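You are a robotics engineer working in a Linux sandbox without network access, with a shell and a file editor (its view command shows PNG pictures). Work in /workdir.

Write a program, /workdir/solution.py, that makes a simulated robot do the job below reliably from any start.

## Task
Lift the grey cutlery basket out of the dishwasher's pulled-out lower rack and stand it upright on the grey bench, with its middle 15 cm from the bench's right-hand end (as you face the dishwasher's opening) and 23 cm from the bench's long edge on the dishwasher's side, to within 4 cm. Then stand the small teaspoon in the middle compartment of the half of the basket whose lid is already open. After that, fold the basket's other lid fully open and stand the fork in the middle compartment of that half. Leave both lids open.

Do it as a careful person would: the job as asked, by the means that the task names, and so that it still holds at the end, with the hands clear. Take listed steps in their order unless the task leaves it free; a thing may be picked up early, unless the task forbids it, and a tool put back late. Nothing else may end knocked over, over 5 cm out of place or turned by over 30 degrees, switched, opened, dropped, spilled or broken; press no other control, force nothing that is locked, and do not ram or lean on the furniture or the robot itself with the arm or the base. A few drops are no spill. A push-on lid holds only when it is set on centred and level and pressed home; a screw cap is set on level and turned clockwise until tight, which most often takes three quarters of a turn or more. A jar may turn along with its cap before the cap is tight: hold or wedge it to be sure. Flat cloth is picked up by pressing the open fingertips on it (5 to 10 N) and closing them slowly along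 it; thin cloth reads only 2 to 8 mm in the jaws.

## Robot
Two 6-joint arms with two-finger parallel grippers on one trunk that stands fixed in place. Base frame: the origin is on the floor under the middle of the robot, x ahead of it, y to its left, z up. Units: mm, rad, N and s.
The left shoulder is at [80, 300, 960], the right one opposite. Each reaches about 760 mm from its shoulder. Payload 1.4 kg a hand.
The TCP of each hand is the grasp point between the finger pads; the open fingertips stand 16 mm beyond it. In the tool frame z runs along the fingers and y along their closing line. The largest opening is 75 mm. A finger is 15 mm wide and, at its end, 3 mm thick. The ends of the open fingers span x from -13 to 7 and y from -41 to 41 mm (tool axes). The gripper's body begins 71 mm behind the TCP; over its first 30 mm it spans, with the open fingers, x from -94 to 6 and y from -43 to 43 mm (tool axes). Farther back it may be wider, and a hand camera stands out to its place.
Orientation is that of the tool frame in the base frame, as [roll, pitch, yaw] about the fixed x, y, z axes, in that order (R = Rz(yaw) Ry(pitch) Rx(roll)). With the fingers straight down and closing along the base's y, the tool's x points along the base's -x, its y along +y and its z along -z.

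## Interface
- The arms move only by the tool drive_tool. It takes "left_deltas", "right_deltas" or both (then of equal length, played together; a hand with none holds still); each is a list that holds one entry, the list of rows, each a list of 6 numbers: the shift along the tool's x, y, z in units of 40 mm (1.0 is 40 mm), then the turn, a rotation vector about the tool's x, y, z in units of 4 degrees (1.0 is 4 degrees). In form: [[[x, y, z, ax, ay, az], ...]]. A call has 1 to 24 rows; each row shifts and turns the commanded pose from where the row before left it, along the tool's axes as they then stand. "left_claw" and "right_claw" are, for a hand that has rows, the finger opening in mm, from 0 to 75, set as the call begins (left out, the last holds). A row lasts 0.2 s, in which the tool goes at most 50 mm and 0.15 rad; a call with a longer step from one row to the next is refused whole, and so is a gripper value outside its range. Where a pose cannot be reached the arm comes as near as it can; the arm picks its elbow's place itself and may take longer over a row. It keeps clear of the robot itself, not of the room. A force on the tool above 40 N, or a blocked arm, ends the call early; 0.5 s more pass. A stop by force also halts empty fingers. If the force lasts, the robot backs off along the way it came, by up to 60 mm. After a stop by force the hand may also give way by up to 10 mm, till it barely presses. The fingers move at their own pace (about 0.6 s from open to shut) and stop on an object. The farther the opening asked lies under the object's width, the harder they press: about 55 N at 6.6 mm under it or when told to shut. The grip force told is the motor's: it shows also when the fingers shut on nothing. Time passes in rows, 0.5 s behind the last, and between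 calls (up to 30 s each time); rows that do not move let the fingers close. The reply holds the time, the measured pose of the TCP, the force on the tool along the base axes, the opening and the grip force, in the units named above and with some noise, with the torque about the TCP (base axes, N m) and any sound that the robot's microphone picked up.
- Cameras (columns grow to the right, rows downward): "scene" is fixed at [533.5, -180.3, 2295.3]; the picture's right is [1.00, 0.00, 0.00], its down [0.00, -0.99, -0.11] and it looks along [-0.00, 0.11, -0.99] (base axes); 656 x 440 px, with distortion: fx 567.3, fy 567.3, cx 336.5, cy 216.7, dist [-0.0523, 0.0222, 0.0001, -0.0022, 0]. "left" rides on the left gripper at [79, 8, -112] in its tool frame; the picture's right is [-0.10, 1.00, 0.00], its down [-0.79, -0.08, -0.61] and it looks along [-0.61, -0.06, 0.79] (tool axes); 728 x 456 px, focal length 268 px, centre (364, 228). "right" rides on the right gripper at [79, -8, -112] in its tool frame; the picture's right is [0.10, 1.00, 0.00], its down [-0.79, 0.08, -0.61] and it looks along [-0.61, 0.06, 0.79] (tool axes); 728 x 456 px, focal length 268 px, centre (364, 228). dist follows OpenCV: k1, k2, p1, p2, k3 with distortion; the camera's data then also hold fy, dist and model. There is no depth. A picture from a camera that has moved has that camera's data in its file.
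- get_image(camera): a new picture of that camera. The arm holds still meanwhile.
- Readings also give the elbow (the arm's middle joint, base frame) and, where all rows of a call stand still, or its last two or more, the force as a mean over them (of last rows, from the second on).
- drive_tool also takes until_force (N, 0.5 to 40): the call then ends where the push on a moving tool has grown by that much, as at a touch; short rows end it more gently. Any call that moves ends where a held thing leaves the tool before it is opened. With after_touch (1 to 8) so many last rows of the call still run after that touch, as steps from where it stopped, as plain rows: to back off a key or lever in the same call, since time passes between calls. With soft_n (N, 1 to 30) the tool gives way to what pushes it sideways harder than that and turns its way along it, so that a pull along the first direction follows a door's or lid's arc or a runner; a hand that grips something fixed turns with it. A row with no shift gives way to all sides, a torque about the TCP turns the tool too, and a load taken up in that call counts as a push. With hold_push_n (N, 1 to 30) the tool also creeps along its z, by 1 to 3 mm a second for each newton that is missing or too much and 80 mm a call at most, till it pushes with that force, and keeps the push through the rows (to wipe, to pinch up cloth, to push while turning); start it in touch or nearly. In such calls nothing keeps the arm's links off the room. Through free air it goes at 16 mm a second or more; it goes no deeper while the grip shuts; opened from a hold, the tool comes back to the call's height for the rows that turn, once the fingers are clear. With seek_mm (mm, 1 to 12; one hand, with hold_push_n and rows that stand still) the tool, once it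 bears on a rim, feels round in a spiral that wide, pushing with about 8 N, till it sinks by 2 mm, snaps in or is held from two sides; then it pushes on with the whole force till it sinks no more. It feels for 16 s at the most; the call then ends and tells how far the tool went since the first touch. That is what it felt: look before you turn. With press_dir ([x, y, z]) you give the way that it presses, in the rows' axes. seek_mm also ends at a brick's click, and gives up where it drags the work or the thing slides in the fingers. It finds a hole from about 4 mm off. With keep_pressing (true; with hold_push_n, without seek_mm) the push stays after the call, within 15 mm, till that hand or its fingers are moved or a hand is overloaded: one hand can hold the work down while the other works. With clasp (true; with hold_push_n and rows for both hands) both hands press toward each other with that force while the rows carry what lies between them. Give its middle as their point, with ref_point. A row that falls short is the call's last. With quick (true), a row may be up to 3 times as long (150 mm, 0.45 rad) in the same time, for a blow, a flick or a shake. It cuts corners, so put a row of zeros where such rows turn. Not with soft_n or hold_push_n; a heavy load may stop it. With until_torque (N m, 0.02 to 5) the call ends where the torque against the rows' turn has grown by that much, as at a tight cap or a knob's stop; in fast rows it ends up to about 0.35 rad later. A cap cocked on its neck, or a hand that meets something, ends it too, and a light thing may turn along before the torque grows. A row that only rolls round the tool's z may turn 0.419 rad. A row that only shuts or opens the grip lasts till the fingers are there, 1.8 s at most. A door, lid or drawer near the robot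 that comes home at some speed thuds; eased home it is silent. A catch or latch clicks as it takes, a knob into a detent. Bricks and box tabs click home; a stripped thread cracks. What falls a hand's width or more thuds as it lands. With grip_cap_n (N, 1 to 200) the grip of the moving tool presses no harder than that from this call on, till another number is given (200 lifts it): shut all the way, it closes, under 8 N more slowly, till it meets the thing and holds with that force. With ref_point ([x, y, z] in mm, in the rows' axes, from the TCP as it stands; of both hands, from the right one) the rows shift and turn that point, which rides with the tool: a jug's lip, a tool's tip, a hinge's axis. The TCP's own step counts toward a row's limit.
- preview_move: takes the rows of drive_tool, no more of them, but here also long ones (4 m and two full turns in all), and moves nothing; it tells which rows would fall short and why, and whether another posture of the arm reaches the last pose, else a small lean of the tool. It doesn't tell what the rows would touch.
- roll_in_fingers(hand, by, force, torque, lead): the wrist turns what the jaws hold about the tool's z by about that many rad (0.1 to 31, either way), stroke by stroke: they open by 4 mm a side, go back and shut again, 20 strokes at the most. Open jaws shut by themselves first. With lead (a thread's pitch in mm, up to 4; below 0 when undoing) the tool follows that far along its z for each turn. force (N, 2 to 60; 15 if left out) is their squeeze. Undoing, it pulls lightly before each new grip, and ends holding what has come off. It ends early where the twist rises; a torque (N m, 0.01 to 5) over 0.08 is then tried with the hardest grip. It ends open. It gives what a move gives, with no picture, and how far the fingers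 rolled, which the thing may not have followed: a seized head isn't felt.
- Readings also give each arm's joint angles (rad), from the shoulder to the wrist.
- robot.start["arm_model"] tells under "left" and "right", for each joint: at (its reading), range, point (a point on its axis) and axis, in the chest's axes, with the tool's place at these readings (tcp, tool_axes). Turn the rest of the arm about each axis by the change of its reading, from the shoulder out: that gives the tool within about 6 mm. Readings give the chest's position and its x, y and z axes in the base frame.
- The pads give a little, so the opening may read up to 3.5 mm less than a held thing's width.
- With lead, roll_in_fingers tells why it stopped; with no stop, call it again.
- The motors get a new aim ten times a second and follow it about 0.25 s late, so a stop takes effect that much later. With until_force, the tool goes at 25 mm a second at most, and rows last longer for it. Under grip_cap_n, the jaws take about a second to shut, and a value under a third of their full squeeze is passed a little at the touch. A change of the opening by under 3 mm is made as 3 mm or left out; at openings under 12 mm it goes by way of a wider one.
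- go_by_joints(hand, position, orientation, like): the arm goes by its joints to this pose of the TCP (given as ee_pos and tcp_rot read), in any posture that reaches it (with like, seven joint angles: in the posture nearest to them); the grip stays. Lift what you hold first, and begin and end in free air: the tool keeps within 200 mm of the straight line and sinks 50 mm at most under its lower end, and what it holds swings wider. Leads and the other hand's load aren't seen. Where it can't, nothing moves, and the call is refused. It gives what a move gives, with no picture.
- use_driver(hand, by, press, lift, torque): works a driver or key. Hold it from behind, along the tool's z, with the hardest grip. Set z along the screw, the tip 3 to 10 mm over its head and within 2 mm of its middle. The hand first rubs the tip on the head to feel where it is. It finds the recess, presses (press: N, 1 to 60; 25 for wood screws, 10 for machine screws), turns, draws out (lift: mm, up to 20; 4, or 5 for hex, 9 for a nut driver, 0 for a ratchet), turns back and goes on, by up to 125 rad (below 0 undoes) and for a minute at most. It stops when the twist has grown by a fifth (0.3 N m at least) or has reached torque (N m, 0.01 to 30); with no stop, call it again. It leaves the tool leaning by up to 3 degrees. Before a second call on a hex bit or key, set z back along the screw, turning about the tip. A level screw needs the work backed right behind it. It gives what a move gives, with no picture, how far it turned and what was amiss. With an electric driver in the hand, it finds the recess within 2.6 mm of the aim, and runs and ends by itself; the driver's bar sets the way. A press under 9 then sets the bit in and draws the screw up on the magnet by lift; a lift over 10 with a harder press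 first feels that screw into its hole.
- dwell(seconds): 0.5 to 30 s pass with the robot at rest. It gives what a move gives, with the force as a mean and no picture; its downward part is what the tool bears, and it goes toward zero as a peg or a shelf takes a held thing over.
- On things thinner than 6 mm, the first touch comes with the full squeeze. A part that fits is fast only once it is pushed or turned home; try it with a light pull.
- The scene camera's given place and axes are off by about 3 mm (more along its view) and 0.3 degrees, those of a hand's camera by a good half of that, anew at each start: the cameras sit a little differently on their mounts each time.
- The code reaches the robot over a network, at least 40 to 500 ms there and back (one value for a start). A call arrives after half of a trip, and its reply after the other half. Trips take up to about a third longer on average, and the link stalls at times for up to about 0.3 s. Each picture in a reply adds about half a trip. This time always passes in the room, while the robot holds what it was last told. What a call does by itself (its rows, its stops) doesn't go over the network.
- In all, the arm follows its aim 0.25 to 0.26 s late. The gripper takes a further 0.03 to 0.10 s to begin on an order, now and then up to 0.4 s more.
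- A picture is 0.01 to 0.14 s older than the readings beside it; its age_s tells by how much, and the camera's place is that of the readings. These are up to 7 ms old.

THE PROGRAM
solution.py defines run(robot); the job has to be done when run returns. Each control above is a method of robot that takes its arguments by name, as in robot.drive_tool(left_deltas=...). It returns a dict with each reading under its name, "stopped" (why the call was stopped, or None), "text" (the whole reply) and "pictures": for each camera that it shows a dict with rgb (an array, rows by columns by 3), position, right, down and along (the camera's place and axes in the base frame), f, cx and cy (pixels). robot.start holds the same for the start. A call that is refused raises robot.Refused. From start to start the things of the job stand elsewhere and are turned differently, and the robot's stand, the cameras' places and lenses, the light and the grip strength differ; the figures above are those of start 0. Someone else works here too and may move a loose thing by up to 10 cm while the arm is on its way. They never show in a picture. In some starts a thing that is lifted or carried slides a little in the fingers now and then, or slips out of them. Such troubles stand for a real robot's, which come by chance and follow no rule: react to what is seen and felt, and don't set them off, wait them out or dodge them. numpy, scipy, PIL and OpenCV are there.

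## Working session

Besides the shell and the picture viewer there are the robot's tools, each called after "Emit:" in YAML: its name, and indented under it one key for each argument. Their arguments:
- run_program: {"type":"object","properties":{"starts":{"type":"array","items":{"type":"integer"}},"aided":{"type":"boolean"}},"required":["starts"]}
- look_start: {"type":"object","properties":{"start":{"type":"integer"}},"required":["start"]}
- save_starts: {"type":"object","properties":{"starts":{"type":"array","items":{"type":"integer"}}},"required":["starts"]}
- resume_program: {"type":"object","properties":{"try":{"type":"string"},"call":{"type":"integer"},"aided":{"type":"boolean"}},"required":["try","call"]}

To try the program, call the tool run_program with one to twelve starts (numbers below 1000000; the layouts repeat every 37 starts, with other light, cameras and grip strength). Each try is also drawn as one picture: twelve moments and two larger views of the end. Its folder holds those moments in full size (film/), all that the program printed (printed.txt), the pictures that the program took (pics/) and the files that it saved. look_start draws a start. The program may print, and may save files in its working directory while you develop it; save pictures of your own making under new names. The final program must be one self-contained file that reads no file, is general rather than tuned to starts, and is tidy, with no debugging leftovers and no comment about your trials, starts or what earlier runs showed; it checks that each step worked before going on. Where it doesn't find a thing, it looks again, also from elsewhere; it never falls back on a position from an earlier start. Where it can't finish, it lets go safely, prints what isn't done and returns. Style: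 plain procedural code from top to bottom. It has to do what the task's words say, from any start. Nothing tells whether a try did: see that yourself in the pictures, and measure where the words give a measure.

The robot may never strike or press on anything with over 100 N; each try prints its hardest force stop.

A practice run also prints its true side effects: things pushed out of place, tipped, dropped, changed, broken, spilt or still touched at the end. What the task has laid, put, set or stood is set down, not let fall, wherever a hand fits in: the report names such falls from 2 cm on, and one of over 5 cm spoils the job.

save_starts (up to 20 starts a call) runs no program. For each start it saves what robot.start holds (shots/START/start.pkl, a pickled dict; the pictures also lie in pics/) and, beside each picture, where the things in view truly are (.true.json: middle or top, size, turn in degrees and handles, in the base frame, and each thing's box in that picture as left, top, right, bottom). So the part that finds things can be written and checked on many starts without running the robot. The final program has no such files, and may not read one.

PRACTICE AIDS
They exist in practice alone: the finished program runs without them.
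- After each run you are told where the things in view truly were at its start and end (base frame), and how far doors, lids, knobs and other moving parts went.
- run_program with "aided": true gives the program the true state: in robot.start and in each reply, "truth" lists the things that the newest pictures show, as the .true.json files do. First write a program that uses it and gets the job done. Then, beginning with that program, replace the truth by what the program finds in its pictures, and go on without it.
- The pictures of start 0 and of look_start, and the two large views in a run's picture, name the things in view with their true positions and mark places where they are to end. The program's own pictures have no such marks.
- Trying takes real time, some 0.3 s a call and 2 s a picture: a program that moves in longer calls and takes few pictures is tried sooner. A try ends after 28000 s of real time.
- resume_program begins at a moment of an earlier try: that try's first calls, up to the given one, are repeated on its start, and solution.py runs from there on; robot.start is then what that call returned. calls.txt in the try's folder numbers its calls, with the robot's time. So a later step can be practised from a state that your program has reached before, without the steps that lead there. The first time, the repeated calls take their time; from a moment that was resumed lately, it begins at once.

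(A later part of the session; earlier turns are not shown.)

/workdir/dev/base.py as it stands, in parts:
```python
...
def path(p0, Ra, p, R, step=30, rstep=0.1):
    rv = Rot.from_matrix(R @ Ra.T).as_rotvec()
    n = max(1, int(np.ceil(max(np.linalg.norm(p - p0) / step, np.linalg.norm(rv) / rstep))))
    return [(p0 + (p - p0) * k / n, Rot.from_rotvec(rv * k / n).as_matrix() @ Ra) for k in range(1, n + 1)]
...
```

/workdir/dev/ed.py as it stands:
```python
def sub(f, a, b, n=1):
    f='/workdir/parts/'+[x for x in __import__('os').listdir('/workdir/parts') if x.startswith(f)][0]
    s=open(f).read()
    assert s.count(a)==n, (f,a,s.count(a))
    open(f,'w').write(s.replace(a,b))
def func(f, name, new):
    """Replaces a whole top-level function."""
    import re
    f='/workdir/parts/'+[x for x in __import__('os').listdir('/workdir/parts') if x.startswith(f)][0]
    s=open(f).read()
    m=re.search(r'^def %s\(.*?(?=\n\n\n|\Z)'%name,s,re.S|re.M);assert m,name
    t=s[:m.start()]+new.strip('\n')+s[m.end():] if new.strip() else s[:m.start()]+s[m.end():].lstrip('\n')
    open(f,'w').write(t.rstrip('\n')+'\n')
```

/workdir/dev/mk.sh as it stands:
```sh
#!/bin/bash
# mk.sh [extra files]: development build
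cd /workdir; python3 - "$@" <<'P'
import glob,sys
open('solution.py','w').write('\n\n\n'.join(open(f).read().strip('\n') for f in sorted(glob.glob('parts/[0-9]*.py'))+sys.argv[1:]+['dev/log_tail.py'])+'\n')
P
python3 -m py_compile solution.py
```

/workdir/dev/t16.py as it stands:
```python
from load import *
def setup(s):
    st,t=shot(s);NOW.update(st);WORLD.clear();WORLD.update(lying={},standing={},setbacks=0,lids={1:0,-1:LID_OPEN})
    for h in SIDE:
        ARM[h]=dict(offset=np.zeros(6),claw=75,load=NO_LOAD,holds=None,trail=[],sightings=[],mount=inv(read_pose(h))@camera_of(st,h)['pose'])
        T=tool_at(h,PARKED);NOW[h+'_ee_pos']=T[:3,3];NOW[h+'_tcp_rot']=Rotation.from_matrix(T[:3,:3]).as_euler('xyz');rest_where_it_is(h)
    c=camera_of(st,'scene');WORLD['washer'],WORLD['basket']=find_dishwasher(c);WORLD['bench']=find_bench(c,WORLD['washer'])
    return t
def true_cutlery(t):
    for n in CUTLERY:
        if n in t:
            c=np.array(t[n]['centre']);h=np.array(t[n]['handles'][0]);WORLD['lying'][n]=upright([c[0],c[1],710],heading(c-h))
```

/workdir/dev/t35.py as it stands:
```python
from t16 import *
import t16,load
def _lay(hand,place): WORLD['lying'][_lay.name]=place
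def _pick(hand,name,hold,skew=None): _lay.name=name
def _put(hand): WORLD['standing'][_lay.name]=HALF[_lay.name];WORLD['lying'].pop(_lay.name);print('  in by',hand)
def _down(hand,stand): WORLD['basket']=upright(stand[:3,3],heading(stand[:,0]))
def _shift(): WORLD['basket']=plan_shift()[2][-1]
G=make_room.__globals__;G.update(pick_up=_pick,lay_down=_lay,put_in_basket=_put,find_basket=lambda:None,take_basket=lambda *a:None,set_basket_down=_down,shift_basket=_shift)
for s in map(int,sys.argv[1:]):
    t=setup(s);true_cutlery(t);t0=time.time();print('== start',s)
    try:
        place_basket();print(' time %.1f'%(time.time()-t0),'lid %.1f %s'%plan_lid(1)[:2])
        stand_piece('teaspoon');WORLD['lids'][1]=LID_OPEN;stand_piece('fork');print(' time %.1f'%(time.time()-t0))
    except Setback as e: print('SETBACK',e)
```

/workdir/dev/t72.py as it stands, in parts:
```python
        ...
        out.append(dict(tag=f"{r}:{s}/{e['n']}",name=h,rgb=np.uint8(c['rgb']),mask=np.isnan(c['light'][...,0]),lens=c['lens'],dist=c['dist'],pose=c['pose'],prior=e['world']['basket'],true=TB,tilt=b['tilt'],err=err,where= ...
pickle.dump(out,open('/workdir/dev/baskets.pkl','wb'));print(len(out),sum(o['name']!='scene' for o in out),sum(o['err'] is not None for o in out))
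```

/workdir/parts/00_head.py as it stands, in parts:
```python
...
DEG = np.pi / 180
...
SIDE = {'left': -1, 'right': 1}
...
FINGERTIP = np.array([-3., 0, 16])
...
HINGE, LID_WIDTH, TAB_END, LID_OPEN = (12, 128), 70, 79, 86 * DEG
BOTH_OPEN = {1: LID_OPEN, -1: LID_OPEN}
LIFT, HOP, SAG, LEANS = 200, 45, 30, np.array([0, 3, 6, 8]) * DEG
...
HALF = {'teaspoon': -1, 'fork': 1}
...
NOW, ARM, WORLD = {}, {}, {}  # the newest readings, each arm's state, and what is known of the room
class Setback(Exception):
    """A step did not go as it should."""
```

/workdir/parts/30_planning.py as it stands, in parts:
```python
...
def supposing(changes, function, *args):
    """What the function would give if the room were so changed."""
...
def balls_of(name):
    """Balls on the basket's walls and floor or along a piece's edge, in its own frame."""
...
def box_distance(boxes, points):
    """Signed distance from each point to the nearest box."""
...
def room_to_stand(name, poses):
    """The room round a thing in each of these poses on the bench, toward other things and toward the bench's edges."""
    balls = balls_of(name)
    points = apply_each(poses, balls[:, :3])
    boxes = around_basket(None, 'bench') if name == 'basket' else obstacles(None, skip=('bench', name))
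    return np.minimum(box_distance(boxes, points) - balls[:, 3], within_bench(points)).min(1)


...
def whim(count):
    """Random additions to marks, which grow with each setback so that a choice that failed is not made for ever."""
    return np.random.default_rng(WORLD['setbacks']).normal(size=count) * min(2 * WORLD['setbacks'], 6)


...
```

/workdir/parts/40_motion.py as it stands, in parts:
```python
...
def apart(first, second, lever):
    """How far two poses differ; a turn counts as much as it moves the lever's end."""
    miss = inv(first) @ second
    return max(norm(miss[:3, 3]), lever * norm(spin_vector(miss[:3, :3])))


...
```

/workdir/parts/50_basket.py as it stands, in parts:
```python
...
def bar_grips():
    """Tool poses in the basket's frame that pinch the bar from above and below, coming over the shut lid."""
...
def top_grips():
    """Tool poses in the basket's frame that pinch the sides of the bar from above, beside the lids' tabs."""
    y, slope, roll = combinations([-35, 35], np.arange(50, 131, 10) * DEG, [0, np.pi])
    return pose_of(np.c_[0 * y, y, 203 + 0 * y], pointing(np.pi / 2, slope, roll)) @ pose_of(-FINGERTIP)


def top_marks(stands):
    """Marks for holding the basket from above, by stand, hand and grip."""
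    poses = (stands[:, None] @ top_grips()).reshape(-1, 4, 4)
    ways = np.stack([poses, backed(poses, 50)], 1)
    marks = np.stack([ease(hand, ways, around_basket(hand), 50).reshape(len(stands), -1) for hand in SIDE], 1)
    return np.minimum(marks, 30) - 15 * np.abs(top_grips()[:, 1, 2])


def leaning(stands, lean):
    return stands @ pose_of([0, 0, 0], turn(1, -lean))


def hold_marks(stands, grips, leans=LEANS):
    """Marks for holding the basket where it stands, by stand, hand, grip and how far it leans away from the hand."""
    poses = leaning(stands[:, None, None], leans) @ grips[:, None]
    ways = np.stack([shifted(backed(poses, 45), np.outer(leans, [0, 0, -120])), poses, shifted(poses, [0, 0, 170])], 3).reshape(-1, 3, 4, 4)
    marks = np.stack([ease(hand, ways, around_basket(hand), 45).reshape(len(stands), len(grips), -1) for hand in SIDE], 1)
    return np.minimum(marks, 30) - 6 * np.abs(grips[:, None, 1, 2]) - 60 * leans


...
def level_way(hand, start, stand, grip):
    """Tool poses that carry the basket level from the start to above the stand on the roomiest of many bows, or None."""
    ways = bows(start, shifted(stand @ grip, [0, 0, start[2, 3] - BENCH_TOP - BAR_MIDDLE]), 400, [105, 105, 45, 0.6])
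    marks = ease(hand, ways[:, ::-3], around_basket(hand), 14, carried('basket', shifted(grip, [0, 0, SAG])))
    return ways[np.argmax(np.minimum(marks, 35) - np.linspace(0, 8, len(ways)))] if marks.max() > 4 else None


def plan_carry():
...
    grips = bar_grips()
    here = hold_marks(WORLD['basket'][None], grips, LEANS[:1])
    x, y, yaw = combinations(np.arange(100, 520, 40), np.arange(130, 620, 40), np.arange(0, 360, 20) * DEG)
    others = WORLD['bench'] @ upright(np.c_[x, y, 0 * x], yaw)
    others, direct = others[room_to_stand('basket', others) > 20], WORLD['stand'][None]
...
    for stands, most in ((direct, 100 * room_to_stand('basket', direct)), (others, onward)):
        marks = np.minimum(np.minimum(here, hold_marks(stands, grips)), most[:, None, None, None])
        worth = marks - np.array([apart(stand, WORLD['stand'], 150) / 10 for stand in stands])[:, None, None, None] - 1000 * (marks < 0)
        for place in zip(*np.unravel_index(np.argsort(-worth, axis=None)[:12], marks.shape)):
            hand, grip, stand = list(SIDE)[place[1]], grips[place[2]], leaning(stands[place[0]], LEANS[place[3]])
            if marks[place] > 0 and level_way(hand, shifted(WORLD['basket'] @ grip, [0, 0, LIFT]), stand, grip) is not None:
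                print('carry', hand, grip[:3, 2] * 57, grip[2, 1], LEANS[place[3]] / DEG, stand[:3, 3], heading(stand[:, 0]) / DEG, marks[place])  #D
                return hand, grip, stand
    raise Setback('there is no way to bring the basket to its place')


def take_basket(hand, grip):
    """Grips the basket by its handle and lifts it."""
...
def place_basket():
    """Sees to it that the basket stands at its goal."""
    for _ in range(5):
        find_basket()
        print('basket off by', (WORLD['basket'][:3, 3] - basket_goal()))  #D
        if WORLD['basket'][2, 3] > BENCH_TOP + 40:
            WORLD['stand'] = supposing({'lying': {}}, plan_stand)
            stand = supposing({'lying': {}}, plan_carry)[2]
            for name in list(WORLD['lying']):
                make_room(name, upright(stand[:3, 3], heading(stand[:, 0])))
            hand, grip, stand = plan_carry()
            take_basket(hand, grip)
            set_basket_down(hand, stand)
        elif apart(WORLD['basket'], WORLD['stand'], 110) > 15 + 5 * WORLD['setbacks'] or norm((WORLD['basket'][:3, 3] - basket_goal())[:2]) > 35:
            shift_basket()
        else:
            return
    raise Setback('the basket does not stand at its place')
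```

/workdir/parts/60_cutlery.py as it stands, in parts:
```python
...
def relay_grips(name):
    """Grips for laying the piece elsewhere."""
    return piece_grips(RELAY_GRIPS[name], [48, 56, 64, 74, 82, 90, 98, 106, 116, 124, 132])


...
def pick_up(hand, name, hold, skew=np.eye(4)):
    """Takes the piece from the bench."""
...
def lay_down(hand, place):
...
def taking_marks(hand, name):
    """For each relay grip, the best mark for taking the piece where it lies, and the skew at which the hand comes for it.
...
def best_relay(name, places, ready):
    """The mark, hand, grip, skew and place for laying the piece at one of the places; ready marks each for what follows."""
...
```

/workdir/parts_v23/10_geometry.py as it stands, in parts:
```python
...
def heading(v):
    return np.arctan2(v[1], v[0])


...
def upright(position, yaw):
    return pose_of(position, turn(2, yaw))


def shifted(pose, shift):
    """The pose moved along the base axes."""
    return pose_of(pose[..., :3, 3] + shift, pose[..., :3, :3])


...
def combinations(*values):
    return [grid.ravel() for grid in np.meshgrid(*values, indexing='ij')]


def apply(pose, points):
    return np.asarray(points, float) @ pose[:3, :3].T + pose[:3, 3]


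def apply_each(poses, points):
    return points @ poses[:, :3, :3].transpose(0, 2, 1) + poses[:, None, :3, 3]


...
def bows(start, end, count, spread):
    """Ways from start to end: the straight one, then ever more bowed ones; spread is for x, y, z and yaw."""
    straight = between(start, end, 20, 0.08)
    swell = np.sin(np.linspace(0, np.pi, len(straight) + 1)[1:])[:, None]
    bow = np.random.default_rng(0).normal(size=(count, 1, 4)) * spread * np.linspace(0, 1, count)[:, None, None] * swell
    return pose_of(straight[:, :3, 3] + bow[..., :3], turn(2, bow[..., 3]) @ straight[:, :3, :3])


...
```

```bash
cd /workdir; export OMP_NUM_THREADS=1 OPENBLAS_NUM_THREADS=1; cat > /tmp/e6.py <<'E'
import sys;sys.path.insert(0,'/workdir/dev')
from ed import *
func('50','plan_carry','''
def plan_carry():
    """The hand, the grip and the basket's pose for setting it down: at its stand, or where it can be taken on from above."""
    grips, direct = bar_grips(), WORLD['stand'][None]
    here = hold_marks(WORLD['basket'][None], grips, LEANS[:1])
    x, y, yaw = combinations(np.arange(100, 520, 40), np.arange(130, 620, 40), np.arange(0, 360, 20) * DEG)
    others = WORLD['bench'] @ upright(np.c_[x, y, 0 * x], yaw)
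    others = others[supposing({'lying': {}}, room_to_stand, 'basket', others) > 20]
    onward = np.minimum(top_marks(others), top_marks(direct)).max((1, 2))
    for stands, most in ((direct, np.array([30])), (others, onward)):
        marks = np.minimum(np.minimum(here, hold_marks(stands, grips)), most[:, None, None, None])
        cost = np.array([apart(stand, WORLD['stand'], 150) / 10 for stand in stands]) + 15 * (room_to_stand('basket', stands) < 20)
        worth = marks - cost[:, None, None, None] - 1000 * (marks < 0)
        for place in zip(*np.unravel_index(np.argsort(-worth, axis=None)[:12], marks.shape)):
            hand, grip, stand = list(SIDE)[place[1]], grips[place[2]], leaning(stands[place[0]], LEANS[place[3]])
            if marks[place] > 0 and level_way(hand, shifted(WORLD['basket'] @ grip, [0, 0, LIFT]), stand, grip) is not None:
                print('carry', hand, grip[:3, 2] * 57, grip[2, 1], LEANS[place[3]] / DEG, stand[:3, 3], heading(stand[:, 0]) / DEG, marks[place])  #D
                return hand, grip, stand
    raise Setback('there is no way to bring the basket to its place')
''')
sub('50',"""            stand = supposing({'lying': {}}, plan_carry)[2]
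            for name in list(WORLD['lying']):
                make_room(name, upright(stand[:3, 3], heading(stand[:, 0])))
            hand, grip, stand = plan_carry()
""","""            hand, grip, stand = plan_carry()
            for name in list(WORLD['lying']):
                make_room(name, upright(stand[:3, 3], heading(stand[:, 0])))
""")
func('60','make_room','''
def make_room(name, first_stand):
    """Lays the piece elsewhere if the basket would be set down on it, or would make it hard to take."""
    later = {'basket': WORLD['stand'], 'lids': BOTH_OPEN, 'standing': {'teaspoon': -1} if name == 'fork' else {}}

    def room(places):
        return np.min([supposing(changes, room_to_stand, name, places) for changes in ({}, {'basket': first_stand}, later)], 0)

    here = WORLD['lying'][name][None]
    now = max(taking_marks(hand, name)[0].max() for hand in SIDE)
    then = max(supposing(later, taking_marks, hand, name)[0].max() for hand in SIDE)
    in_the_way = room(here)[0] < min(room_to_stand(name, here)[0], 12)
    print('room for', name, now, then, room(here)[0])  #D
    if in_the_way or then < min(now - 5, 18):
        places = supposing(later, free_places, name, 60, 30)
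        ready = np.max([supposing(later, pick_marks, hand, name, places, relay_grips(name)) for hand in SIDE], (0, 2))
        mark, hand, grip, skew, place = best_relay(name, places, np.minimum(ready, room(places)) - 10)
        print('early relay', name, mark, hand, place[:3, 3], heading(place[:, 0]) / DEG, grip[:3, 2], heading(skew[:, 0]) / DEG)  #D
        if mark > (0 if in_the_way else then):
            pick_up(hand, name, grip, skew)
            lay_down(hand, place)
        elif room(here)[0] < 0:
            raise Setback('the %s lies where the basket is to stand' % name)
''')
E
python3 /tmp/e6.py; python3 dev/t35.py 22 23 | cut -c1-200
cat > dev/t94.py <<'E'
from t16 import *
import io,contextlib
G=make_room.__globals__
def _lay(hand,place): WORLD['lying'][_lay.name]=place
def _pick(hand,name,hold,skew=None): _lay.name=name
def _down(hand,stand): WORLD['basket']=upright(stand[:3,3],heading(stand[:,0]))
G.update(pick_up=_pick,lay_down=_lay,find_basket=lambda:None,take_basket=lambda *a:None,set_basket_down=_down)
for s in range(37):
    if s in (22,23): continue
    t=setup(s);true_cutlery(t);f=io.StringIO()
    with contextlib.redirect_stdout(f): place_basket()
    print(s,' | '.join(l[:70] for l in f.getvalue().splitlines() if l[:4] in ('room','earl','carr')),flush=True)
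E
python3 dev/t94.py > /tmp/t94.txt 2>&1 &
```

```text
== start 22
basket off by [ 124.9 -391.3  127.2]
stand [ 264.5 -286.9  710. ] 10.200000000000003 worth 3.5525665283203125 3.5525665283203125 5
carry right [-32.7 -46.7   0. ] -1.0 6.0 [ 447.2 -198.1  710. ] 95.2 18.40088363270355
room for teaspoon 36.0 36.0 32.087059020996094
room for fork 36.0 36.0 -11.331116915441669
basket off by [204.7 106.8   0. ]
shift 18 19 2.946457373184386 right [  0. -35. 203.] [-0.  -0.3 -0.9] room 3.5525665283203125
shift 18 19 3.2514221652859225 right [  0. -35. 203.] [-0.  -0.3 -0.9] room 3.5525665283203125
shift 17 19 2.722474983288471 right [  0. -35. 203.] [-0.  -0.3 -0.9] room 3.5525665283203125
shift 18 19 1.6560899883107396 right [  0. -35. 203.] [-0.  -0.3 -0.9] room 3.5525665283203125
shift 18 19 1.9732668079140439 right [  0. -35. 203.] [-0.  -0.3 -0.9] room 3.5525665283203125
shift 18 19 2.448606357683282 right [  0. -35. 203.] [-0.  -0.3 -0.9] room 3.5525665283203125
shift 18 19 1.6052054860211342 right [  0. -35. 203.] [-0.  -0.3 -0.9] room 3.5525665283203125
shift 18 19 3.273276925628344 right [  0. -35. 203.] [-0.  -0.3 -0.9] room 3.5525665283203125
basket off by [37.9 33.1  0. ]
shift 2 2 2.4910491753694988 right [  0. -35. 203.] [-0.  -0.2 -1. ] room 3.5525665283203125
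shift 2 2 2.6451133239013505 right [  0. -35. 203.] [-0.  -0.2 -1. ] room 3.5525665283203125
shift 2 2 2.6451133239013505 right [  0. -35. 203.] [-0.  -0.2 -1. ] room 3.5525665283203125
shift 2 2 1.2807004944185199 right [  0. -35. 203.] [-0.  -0.2 -1. ] room 3.5525665283203125
shift 2 2 2.6451133239013505 right [  0. -35. 203.] [-0.  -0.2 -1. ] room 3.5525665283203125
shift 2 2 1.6536843037903939 right [  0. -35. 203.] [-0.  -0.2 -1. ] room 3.5525665283203125
shift 1 2 19.258440366334156 right [  0. -35. 203.] [-0.  -0.5 -0.9] room 3.5525665283203125
shift 1 2 22.62952073649066 right [  0. -35. 203.] [-0.  -0.3 -0.9] room 3.5525665283203125
basket off by [68.2 38.9  0. ]
shift 5 5 2.6451133239013505 right [  0. -35. 203.] [-0.  -0.2 -1. ] room 3.5525665283203125
shift 5 5 2.6451133239013505 right [  0. -35. 203.] [-0.  -0.2 -1. ] room 3.5525665283203125
shift 5 5 2.6451133239013505 right [  0. -35. 203.] [-0.  -0.2 -1. ] room 3.5525665283203125
shift 5 5 2.6451133239013505 right [  0. -35. 203.] [-0.  -0.2 -1. ] room 3.5525665283203125
shift 5 5 2.6451133239013505 right [  0. -35. 203.] [-0.  -0.2 -1. ] room 3.5525665283203125
shift 5 5 2.6451133239013505 right [  0. -35. 203.] [-0.  -0.2 -1. ] room 3.5525665283203125
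shift 5 5 2.6451133239013505 right [  0. -35. 203.] [-0.  -0.2 -1. ] room 3.5525665283203125
shift 5 5 2.6451133239013505 right [  0. -35. 203.] [-0.  -0.2 -1. ] room 3.5525665283203125
basket off by [22. 18.  0.]
 time 7.0 lid 4.6 left
basket off by [22. 18.  0.]
teaspoon options 3r56/-48 [-205.2]
relay teaspoon 15.14936055455573 right [514.  -95.3 710. ] 100.20000000000003 [-0.4  0.  -0.9] 0.0
basket off by [22. 18.  0.]
teaspoon options 3r56/-48 [30.]
  in by right
basket off by [22. 18.  0.]
fork options 14l56/-56 13l64/-56 12l56/-72 10l74/-56 9l74/-72 [-205.2 -205.2 -205.2 -205.2 -205.2]
relay fork 36.0 left [386.5 -32.1 710. ] -124.80000000000003 [-0.4  0.  -0.9] 0.0
basket off by [22. 18.  0.]
fork options 14l56/-56 13l64/-56 12l56/-72 10l74/-56 9l74/-72 [30. 30. 30. 30. 30.]
  in by left
 time 21.3
== start 23
basket off by [ 126.  -384.3  127.1]
stand [ 247.7 -278.4  710. ] 0.1000000000000065 worth 2.915511489509579 4.482666015625 2
carry right [-56.8  -5.    0. ] 1.0 6.0 [ 350.1 -170.3  710. ] -125.10000000000001 22.62892101226405
room for teaspoon 36.0 36.0 26.314149856567383
room for fork 36.0 36.0 -0.5067103680168827
basket off by [120.4 134.1   0. ]
shift 27 28 4.824562951662612 right [  0.  35. 203.] [ 0.   0.2 -1. ] room 4.409271240234375
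shift 27 28 4.860600247432165 right [  0.  35. 203.] [ 0.   0.2 -1. ] room 3.8392333984375
shift 27 28 6.449352485668054 right [  0.  35. 203.] [ 0.   0.2 -1. ] room 4.482666015625
shift 27 28 5.725683053616589 right [  0.  35. 203.] [ 0.   0.2 -1. ] room 4.448760986328125
shift 27 28 4.490611973616252 right [  0.  35. 203.] [ 0.   0.2 -1. ] room 4.482666015625
shift 27 28 7.640536192524348 right [  0.  35. 203.] [ 0.   0.3 -0.9] room 4.482666015625
shift 27 28 3.9253662145067287 right [  0.  35. 203.] [ 0.   0.2 -1. ] room 4.482666015625
shift 27 28 3.2065356954157216 right [  0.  35. 203.] [ 0.   0.2 -1. ] room 4.482666015625
basket off by [31.7 37.4  0. ]
shift 1 2 17.782057528730686 right [  0.  35. 203.] [ 0.   0.3 -0.9] room 4.482666015625
shift 1 2 20.917621276608365 right [  0.  35. 203.] [ 0.   0.5 -0.9] room 4.482666015625
shift 1 2 25.187279273722137 right [  0.  35. 203.] [ 0.   0.2 -1. ] room 4.482666015625
shift 1 2 10.118280599174643 right [  0.  35. 203.] [ 0.   0.3 -0.9] room 4.482666015625
shift 1 2 27.395277334996045 right [  0. -35. 203.] [ 0.   0.2 -1. ] room 4.482666015625
shift 1 2 3.6892236997686374 right [  0.  35. 203.] [ 0.   0.2 -1. ] room 4.482666015625
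shift 1 2 4.430107238480749 right [  0.  35. 203.] [ 0.   0.2 -1. ] room 4.482666015625
shift 1 2 11.025005921471784 right [  0.  35. 203.] [ 0.   0.3 -0.9] room 4.482666015625
basket off by [ 95.5 137.8   0. ]
shift 9 10 5.602349066008568 right [  0.  35. 203.] [ 0.   0.2 -1. ] room 4.482666015625
shift 9 10 5.354160770345571 right [  0.  35. 203.] [ 0.   0.2 -1. ] room 4.482666015625
shift 9 10 7.137408814840736 right [  0.  35. 203.] [ 0.   0.2 -1. ] room 4.482666015625
shift 9 10 8.419555628168549 right [  0.  35. 203.] [ 0.   0.3 -0.9] room 4.482666015625
shift 9 10 5.732604235606427 right [  0.  35. 203.] [ 0.   0.2 -1. ] room 4.482666015625
shift 9 10 10.615029851868183 right [  0.  35. 203.] [ 0.   0.3 -0.9] room 4.482666015625
shift 9 10 6.707240006045463 right [  0.  35. 203.] [ 0.   0.2 -1. ] room 4.482666015625
shift 9 10 5.93594956877342 right [  0.  35. 203.] [ 0.   0.2 -1. ] room 4.482666015625
basket off by [36.5 47.7  0. ]
shift 1 2 12.473283382283693 right [  0.  35. 203.] [ 0.   0.3 -0.9] room 4.482666015625
shift 2 2 -0.1205424378006108 right [  0.  35. 203.] [ 0.   0.2 -1. ] room 4.482666015625
shift 1 2 25.07230755606989 right [  0.  35. 203.] [ 0.   0.2 -1. ] room 4.482666015625
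shift 1 2 18.757403215888555 right [  0.  35. 203.] [ 0.   0.3 -0.9] room 4.482666015625
shift 1 2 16.71105372623002 right [  0. -35. 203.] [-0.  -0.3 -0.9] room 4.482666015625
shift 1 2 6.065097576100083 right [  0.  35. 203.] [ 0.   0.2 -1. ] room 4.482666015625
shift 1 2 24.869697850114967 right [  0.  35. 203.] [ 0.   0.3 -0.9] room 4.482666015625
shift 1 2 27.395277334996045 right [  0. -35. 203.] [ 0.   0.2 -1. ] room 4.482666015625
SETBACK the basket does not stand at its place
```

```bash
cd /workdir; export OMP_NUM_THREADS=1 OPENBLAS_NUM_THREADS=1; pkill -f t94.py; cat > /tmp/e7.py <<'E'
import sys;sys.path.insert(0,'/workdir/dev')
from ed import *
func('50','plan_shift','''
def plan_shift():
    """The hand, the top grip and the basket's poses for bringing it low over the bench to its stand, or part of the way."""
    spread = min(apart(WORLD['basket'], WORLD['stand'], 150) / 200, 1) * np.array([70, 70, 0, 0.4])
    ways, plans = bows(WORLD['basket'], WORLD['stand'], 500, spread), []
    room = room_to_stand('basket', shifted(ways, [0, 0, HOP]).reshape(-1, 4, 4)).reshape(len(ways), -1)
    roomy = np.minimum(room, 20).mean(1) + np.minimum(room.min(1), 20) - np.linspace(0, 6, len(ways))
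    for k in np.argsort(-roomy)[:8]:
        so_far = np.minimum.accumulate(top_marks(np.concatenate([[WORLD['basket']], ways[k]])))[1:]
        marks = np.minimum(so_far, 100 * (room_to_stand('basket', ways[k])[:, None, None] + 3))
        worth = marks + whim(marks.shape) + roomy[k] + 25 * np.arange(len(marks))[:, None, None] - 2000 * (marks < 0)
        last, side, grip = np.unravel_index(worth.argmax(), worth.shape)
        plans.append((worth.max(), marks[last, side, grip], list(SIDE)[side], top_grips()[grip], ways[k, :last + 1]))
    _, mark, hand, grip, way = max(plans, key=lambda plan: plan[0])
    print('shift', len(way), len(ways[0]), mark, hand, apply(grip, FINGERTIP), grip[:3, 2], 'room', room.min(1).max())  #D
    if mark < 0:
        raise Setback('there is no way to bring the basket to its place')
    return hand, grip, way
''')
func('60','make_room','''
def make_room(name, first_stand):
    """Lays the piece elsewhere if the basket would be set down on it, or would make it hard to take."""
    later = {'basket': WORLD['stand'], 'lids': BOTH_OPEN, 'standing': {'teaspoon': -1} if name == 'fork' else {}}
    feet, balls = (inv([first_stand, WORLD['stand']]), np.array([(81, 113, 30)] * 2)), balls_of(name)[:, :3]
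    room = box_distance(feet, apply(WORLD['lying'][name], balls)).min()
    now = max(taking_marks(hand, name)[0].max() for hand in SIDE)
    then = max(supposing(later, taking_marks, hand, name)[0].max() for hand in SIDE)
    print('room for', name, now, then, room)  #D
    if room < 12 or then < min(now - 5, 18):
        places = supposing(later, free_places, name, 60, 30)
        ready = np.max([supposing(later, pick_marks, hand, name, places, relay_grips(name)) for hand in SIDE], (0, 2))
        free = np.minimum(room_to_stand(name, places), box_distance(feet, apply_each(places, balls)).min(1))
        mark, hand, grip, skew, place = best_relay(name, places, np.minimum(ready, free) - 10)
        print('early relay', name, mark, hand, place[:3, 3], heading(place[:, 0]) / DEG, grip[:3, 2], heading(skew[:, 0]) / DEG)  #D
        if mark > (0 if room < 12 else then):
            pick_up(hand, name, grip, skew)
            lay_down(hand, place)
        elif room < 0:
            raise Setback('the %s lies where the basket is to stand' % name)
''')
E
python3 /tmp/e7.py; (python3 dev/t94.py > /tmp/t94.txt 2>&1 &) ; python3 dev/t35.py 22 23 | cut -c1-200
cat > dev/t86.py <<'E'
from t16 import *
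import io,contextlib
for s in map(int,sys.argv[1:]):
    t=setup(s);true_cutlery(t);WORLD['stand']=S=supposing({'lying':{}},plan_stand);R=np.random.default_rng(s);L=dict(WORLD['lying'])
    for stage in range(4):
        WORLD['lids']={1:LID_OPEN*(stage>1),-1:LID_OPEN};WORLD['standing']=dict(list(HALF.items())[:(stage+1)//2]);WORLD['lying']={n:p for n,p in L.items() if n not in WORLD['standing']}
        for k in range(3):
            for _ in range(500):
                d=R.uniform(-100,100,3)*[1,1,0];a=R.uniform(-.3,.3);B=shifted(S@upright([0,0,0],a),d);WORLD['basket']=B
                if 40<norm(d)<100 and room_to_stand('basket',B[None])[0]>-3: break
            t0=time.time();f=io.StringIO()
            with contextlib.redirect_stdout(f):
                try: plan_shift();ok='ok'
                except Setback as e: ok='NO'
            print(s,'stage',stage,d[:2],round(a/DEG),ok,f.getvalue().splitlines()[-1][:100],'%.1fs'%(time.time()-t0))
E
python3 dev/t86.py 0 12 27
```

```text
== start 22
basket off by [ 124.9 -391.3  127.2]
stand [ 264.5 -286.9  710. ] 10.200000000000003 worth 3.5525665283203125 3.5525665283203125 5
carry right [-32.7 -46.7   0. ] -1.0 6.0 [ 447.2 -198.1  710. ] 95.2 18.40088363270355
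room for teaspoon 36.0 36.0 33.58706
room for fork 36.0 36.0 -26.552551
early relay fork 24.600494384765625 left [397.1 -21.5 710. ] 45.20000000000002 [-0.4  0.  -0.9] 0.0
basket off by [204.7 106.8   0. ]
shift 19 19 27.39527733499605 right [  0. -35. 203.] [-0.  -0.2 -1. ] room 3.5525665283203125
basket off by [22. 18.  0.]
 time 8.5 lid 11.3 left
basket off by [22. 18.  0.]
teaspoon options 3r56/-48 [-205.2]
relay teaspoon 36.0 right [ 535.6 -222.5  710. ] -69.79999999999997 [-0.6  0.  -0.8] 0.0
basket off by [22. 18.  0.]
teaspoon options 3r56/-48 [30.]
  in by right
basket off by [22. 18.  0.]
fork options 14l56/-56 13l64/-56 12l56/-72 10l74/-56 9l74/-72 [-29.6 -16.6 -40.9 -17.8 -17.4]
relay fork 36.0 left [397.1 -21.5 710. ] -124.80000000000003 [-0.3  0.  -1. ] 0.0
basket off by [22. 18.  0.]
fork options 14l56/-56 13l64/-56 12l56/-72 10l74/-56 9l74/-72 [30. 30. 30. 30. 30.]
  in by left
 time 23.4
== start 23
basket off by [ 126.  -384.3  127.1]
stand [ 247.7 -278.4  710. ] 0.1000000000000065 worth 2.915511489509579 4.482666015625 2
carry right [-56.8  -5.    0. ] 1.0 6.0 [ 350.1 -170.3  710. ] -125.10000000000001 22.62892101226405
room for teaspoon 36.0 36.0 27.81415
room for fork 36.0 36.0 16.540092
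basket off by [120.4 134.1   0. ]
shift 28 28 29.1017506129067 right [  0. -35. 203.] [ 0.  0. -1.] room 4.482666015625
basket off by [18. 26.  0.]
 time 4.6 lid 2.9 left
basket off by [18. 26.  0.]
teaspoon options 3r56/-48 [-205.2]
relay teaspoon 33.18928170000993 right [ 544.4 -266.1  710. ] -70.09999999999998 [-0.4  0.  -0.9] 0.0
basket off by [18. 26.  0.]
teaspoon options 3r56/-48 [30.]
  in by right
basket off by [18. 26.  0.]
fork options 13l56/-56 11l64/-56 10l74/-56 [-205.2 -205.2 -205.2]
relay fork 36.0 left [417.6   9.9 710. ] -125.10000000000001 [-0.1  0.  -1. ] 0.0
basket off by [18. 26.  0.]
fork options 13l56/-56 11l64/-56 10l74/-56 [30. 30. 30.]
  in by left
 time 18.8
stand [332.4 -33.  710. ] -104.9 worth 21.57952880859375 21.57952880859375 5
0 stage 0 [ 8.7 87. ] -17 ok shift 5 5 27.395277334996045 left [  0. -35. 203.] [ 0.   0.2 -1. ] room 21.57952880859375 0.1s
0 stage 0 [-2.8 77.9] -5 ok shift 4 4 27.395277334996045 left [  0. -35. 203.] [ 0.   0.2 -1. ] room 21.57952880859375 0.1s
0 stage 0 [-21.7  78.1] 4 ok shift 5 5 27.395277334996045 left [  0. -35. 203.] [ 0.   0.2 -1. ] room 20.49658203125 0.1s
0 stage 1 [-9.9 59.3] -15 ok shift 4 4 27.395277334996045 left [  0. -35. 203.] [ 0.   0.2 -1. ] room 19.596671376204142 0.1s
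0 stage 1 [-19.1 -60.3] 3 ok shift 4 4 27.395277334996045 right [  0. -35. 203.] [ 0.   0.2 -1. ] room 17.349312659524713 0.1s
0 stage 1 [-40.3  34.4] 15 ok shift 4 4 27.395277334996045 left [  0. -35. 203.] [ 0.   0.2 -1. ] room 18.091278076171875 0.1s
0 stage 2 [-27.  -78.9] 15 ok shift 5 5 27.395277334996045 right [  0. -35. 203.] [ 0.   0.2 -1. ] room 15.5751953125 0.1s
0 stage 2 [-11.9  90.9] -3 ok shift 5 5 27.395277334996045 left [  0. -35. 203.] [ 0.   0.2 -1. ] room 21.57952880859375 0.1s
0 stage 2 [-17.1  46.9] 15 ok shift 4 4 27.395277334996045 left [  0. -35. 203.] [ 0.   0.2 -1. ] room 21.57952880859375 0.1s
0 stage 3 [-18.7  82. ] 11 ok shift 5 5 27.395277334996045 left [  0. -35. 203.] [ 0.   0.2 -1. ] room 21.57952880859375 0.1s
0 stage 3 [-16.9  66. ] -5 ok shift 4 4 27.395277334996045 left [  0. -35. 203.] [ 0.   0.2 -1. ] room 20.939159064775424 0.1s
0 stage 3 [-36.8 -63.5] 11 ok shift 4 4 27.395277334996045 right [  0. -35. 203.] [ 0.   0.2 -1. ] room 14.957275390625 0.1s
stand [376.5 -86.8 710. ] -104.9 worth 20.041188382095527 20.041188382095527 5
12 stage 0 [-6.4 85.5] -11 ok shift 5 5 24.869697850114967 left [  0. -35. 203.] [ 0.   0.3 -0.9] room 20.041188382095527 0.1s
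12 stage 0 [34.1 89.3] 13 ok shift 5 5 24.869697850114967 left [  0. -35. 203.] [ 0.   0.3 -0.9] room 18.8480224609375 0.1s
12 stage 0 [-18.4 -56.1] 6 ok shift 3 3 27.395277334996045 right [  0. -35. 203.] [ 0.   0.2 -1. ] room 17.676099282803648 0.1s
12 stage 1 [-3.  70.8] -14 ok shift 4 4 24.869697850114967 left [  0. -35. 203.] [ 0.   0.3 -0.9] room 20.041188382095527 0.1s
12 stage 1 [-18.2 -47.7] 10 ok shift 3 3 27.395277334996045 right [  0. -35. 203.] [ 0.   0.2 -1. ] room 18.865264892578125 0.1s
12 stage 1 [-6.1 99.2] -7 ok shift 5 5 24.869697850114967 left [  0. -35. 203.] [ 0.   0.3 -0.9] room 20.041188382095527 0.1s
12 stage 2 [-18.8  77.2] 2 ok shift 4 4 27.395277334996045 right [  0. -35. 203.] [ 0.   0.2 -1. ] room 20.041188382095527 0.1s
12 stage 2 [-16.2 -91.8] 12 ok shift 5 5 27.395277334996045 right [  0. -35. 203.] [ 0.   0.2 -1. ] room 12.694688179915403 0.1s
12 stage 2 [-33.6 -60.2] 15 ok shift 4 4 27.395277334996045 right [  0. -35. 203.] [ 0.   0.2 -1. ] room 15.003772979866199 0.1s
12 stage 3 [-30.  -43.3] 11 ok shift 3 3 27.395277334996045 right [  0. -35. 203.] [ 0.   0.2 -1. ] room 17.44171142578125 0.1s
12 stage 3 [-1.1 57. ] 13 ok shift 3 3 27.395277334996045 right [  0. -35. 203.] [ 0.   0.2 -1. ] room 20.041188382095527 0.1s
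12 stage 3 [-3.9 58. ] -7 ok shift 3 3 24.869697850114967 left [  0. -35. 203.] [ 0.   0.3 -0.9] room 20.041188382095527 0.1s
stand [384.9 -35.9 710. ] -105.0 worth 23.955050851498413 23.955050851498413 5
27 stage 0 [29.4 79. ] -5 ok shift 5 5 24.869697850114967 left [  0. -35. 203.] [ 0.   0.3 -0.9] room 23.955050851498413 0.1s
27 stage 0 [-37.7  58.6] 15 ok shift 4 4 27.395277334996045 right [  0. -35. 203.] [ 0.   0.2 -1. ] room 22.73772997266792 0.1s
27 stage 0 [29.2 83.9] -2 ok shift 5 5 24.869697850114967 left [  0. -35. 203.] [ 0.   0.3 -0.9] room 23.955050851498413 0.1s
27 stage 1 [ -9.  -89.4] 8 ok shift 5 5 27.395277334996045 right [  0. -35. 203.] [ 0.   0.2 -1. ] room 17.4556884765625 0.1s
27 stage 1 [-17.4 -73. ] 9 ok shift 4 4 27.395277334996045 right [  0. -35. 203.] [ 0.   0.2 -1. ] room 19.85884507581136 0.1s
27 stage 1 [-23.7  71.1] 0 ok shift 4 4 24.869697850114967 left [  0. -35. 203.] [ 0.   0.3 -0.9] room 21.954250310478812 0.1s
27 stage 2 [ -8.2 -52.6] 8 ok shift 3 3 27.395277334996045 right [  0. -35. 203.] [ 0.   0.2 -1. ] room 22.259090789811523 0.1s
27 stage 2 [-10.9 -90.6] 7 ok shift 5 5 27.395277334996045 right [  0. -35. 203.] [ 0.   0.2 -1. ] room 17.611574558234622 0.1s
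27 stage 2 [ 9.3 66.4] 2 ok shift 4 4 24.869697850114967 left [  0. -35. 203.] [ 0.   0.3 -0.9] room 23.955050851498413 0.1s
27 stage 3 [-1.5 42.8] 6 ok shift 3 3 24.869697850114967 left [  0. -35. 203.] [ 0.   0.3 -0.9] room 23.955050851498413 0.1s
27 stage 3 [18.7 41.9] -15 ok shift 4 4 24.869697850114967 left [  0. -35. 203.] [ 0.   0.3 -0.9] room 23.68479606983493 0.1s
27 stage 3 [16.6 42.9] 11 ok shift 3 3 24.869697850114967 left [  0. -35. 203.] [ 0.   0.3 -0.9] room 23.955050851498413 0.1s
```

```bash
cd /workdir; cat /tmp/t94.txt | cut -c1-260; cat > dev/x_slide.py <<'E'
_plan_carry = plan_carry
def plan_carry():
    if room_to_stand('basket', WORLD['stand'][None])[0] < 10: return _plan_carry()
    r = np.random.default_rng(int(abs(WORLD['basket'][0, 3]) * 100))
    for _ in range(500):
        a = r.uniform(0, 2 * np.pi)
        s = shifted(WORLD['stand'] @ upright([0, 0, 0], r.uniform(-.35, .35)), r.uniform(55, 95) * np.array([np.cos(a), np.sin(a), 0]))
        if room_to_stand('basket', s[None])[0] > 15: break
    else: return _plan_carry()
    print('TEST stand', s[:3, 3], heading(s[:, 0]) / DEG)
    return supposing({'stand': s}, _plan_carry)
def stand_piece(name): pass
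def open_lid(half): pass
def check_the_end(): pass
E
dev/mk.sh dev/x_slide.py
```

```text
0 carry right [-56.8  -5.    0. ] 1.0 6.0 [332.4 -33.  710. ] -104.9 22. | room for teaspoon 36.0 36.0 168.74277 | room for fork 18.923614501953125 18.923614501953125 83.38018
1 carry right [-56.8  -5.    0. ] 1.0 6.0 [321.3 -36.4 710. ] -104.60000 | room for teaspoon 36.0 36.0 156.73915 | room for fork 36.0 36.0 191.33191
2 carry right [-57.   0.   0.] 1.0 6.0 [336.3 -34.8 710. ] -105.19999999 | room for teaspoon 36.0 36.0 118.39557 | room for fork 36.0 36.0 124.65185
3 carry right [-57.   0.   0.] 1.0 6.0 [330.  -45.9 710. ] -104.80000000 | room for teaspoon 36.0 36.0 209.29892 | room for fork 36.0 36.0 190.76657
4 carry right [-57.   0.   0.] 1.0 6.0 [332.6 -38.2 710. ] -105.0 23.134 | room for teaspoon 36.0 36.0 192.09349 | room for fork 36.0 36.0 230.90077
5 carry right [-57.   0.   0.] 1.0 6.0 [330.4 -72.5 710. ] -105.0 23.196 | room for teaspoon 27.253173828125 27.253173828125 198.51958 | room for fork 36.0 36.0 268.18564
6 carry right [-57.   0.   0.] 1.0 6.0 [322.9 -86.1 710. ] -104.9 23.716 | room for teaspoon 36.0 36.0 157.36113 | room for fork 31.300003051757812 31.300003051757812 38.767765
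7 carry right [-56.8  -5.    0. ] 1.0 6.0 [328.9 -23.5 710. ] -105.0 22. | room for teaspoon 36.0 36.0 210.65414 | room for fork 34.04371643066406 36.0 41.089317
8 carry right [-56.8  -5.    0. ] 1.0 6.0 [331.3 -27.8 710. ] -105.1 22. | room for teaspoon 10.9814453125 10.9814453125 163.98618 | room for fork 36.0 1.2324395179748535 34.854763 | early relay fork 36.0 left [364.1 208.1 710. ] 59.800000000000004 [-0.
9 carry right [-56.8  -5.    0. ] 1.0 6.0 [321.7 -44.4 710. ] -105.19999 | room for teaspoon 36.0 36.0 267.3343 | room for fork 36.0 36.0 197.05789
10 carry right [-57.   0.   0.] 1.0 6.0 [337.3 -24.9 710. ] -105.1 22.867 | room for teaspoon 36.0 36.0 155.03697 | room for fork 36.0 36.0 117.61568
11 carry right [-57.   0.   0.] 1.0 6.0 [330.2 -94.7 710. ] -104.70000000 | room for teaspoon 36.0 36.0 143.83737 | room for fork 36.0 36.0 199.77682
```

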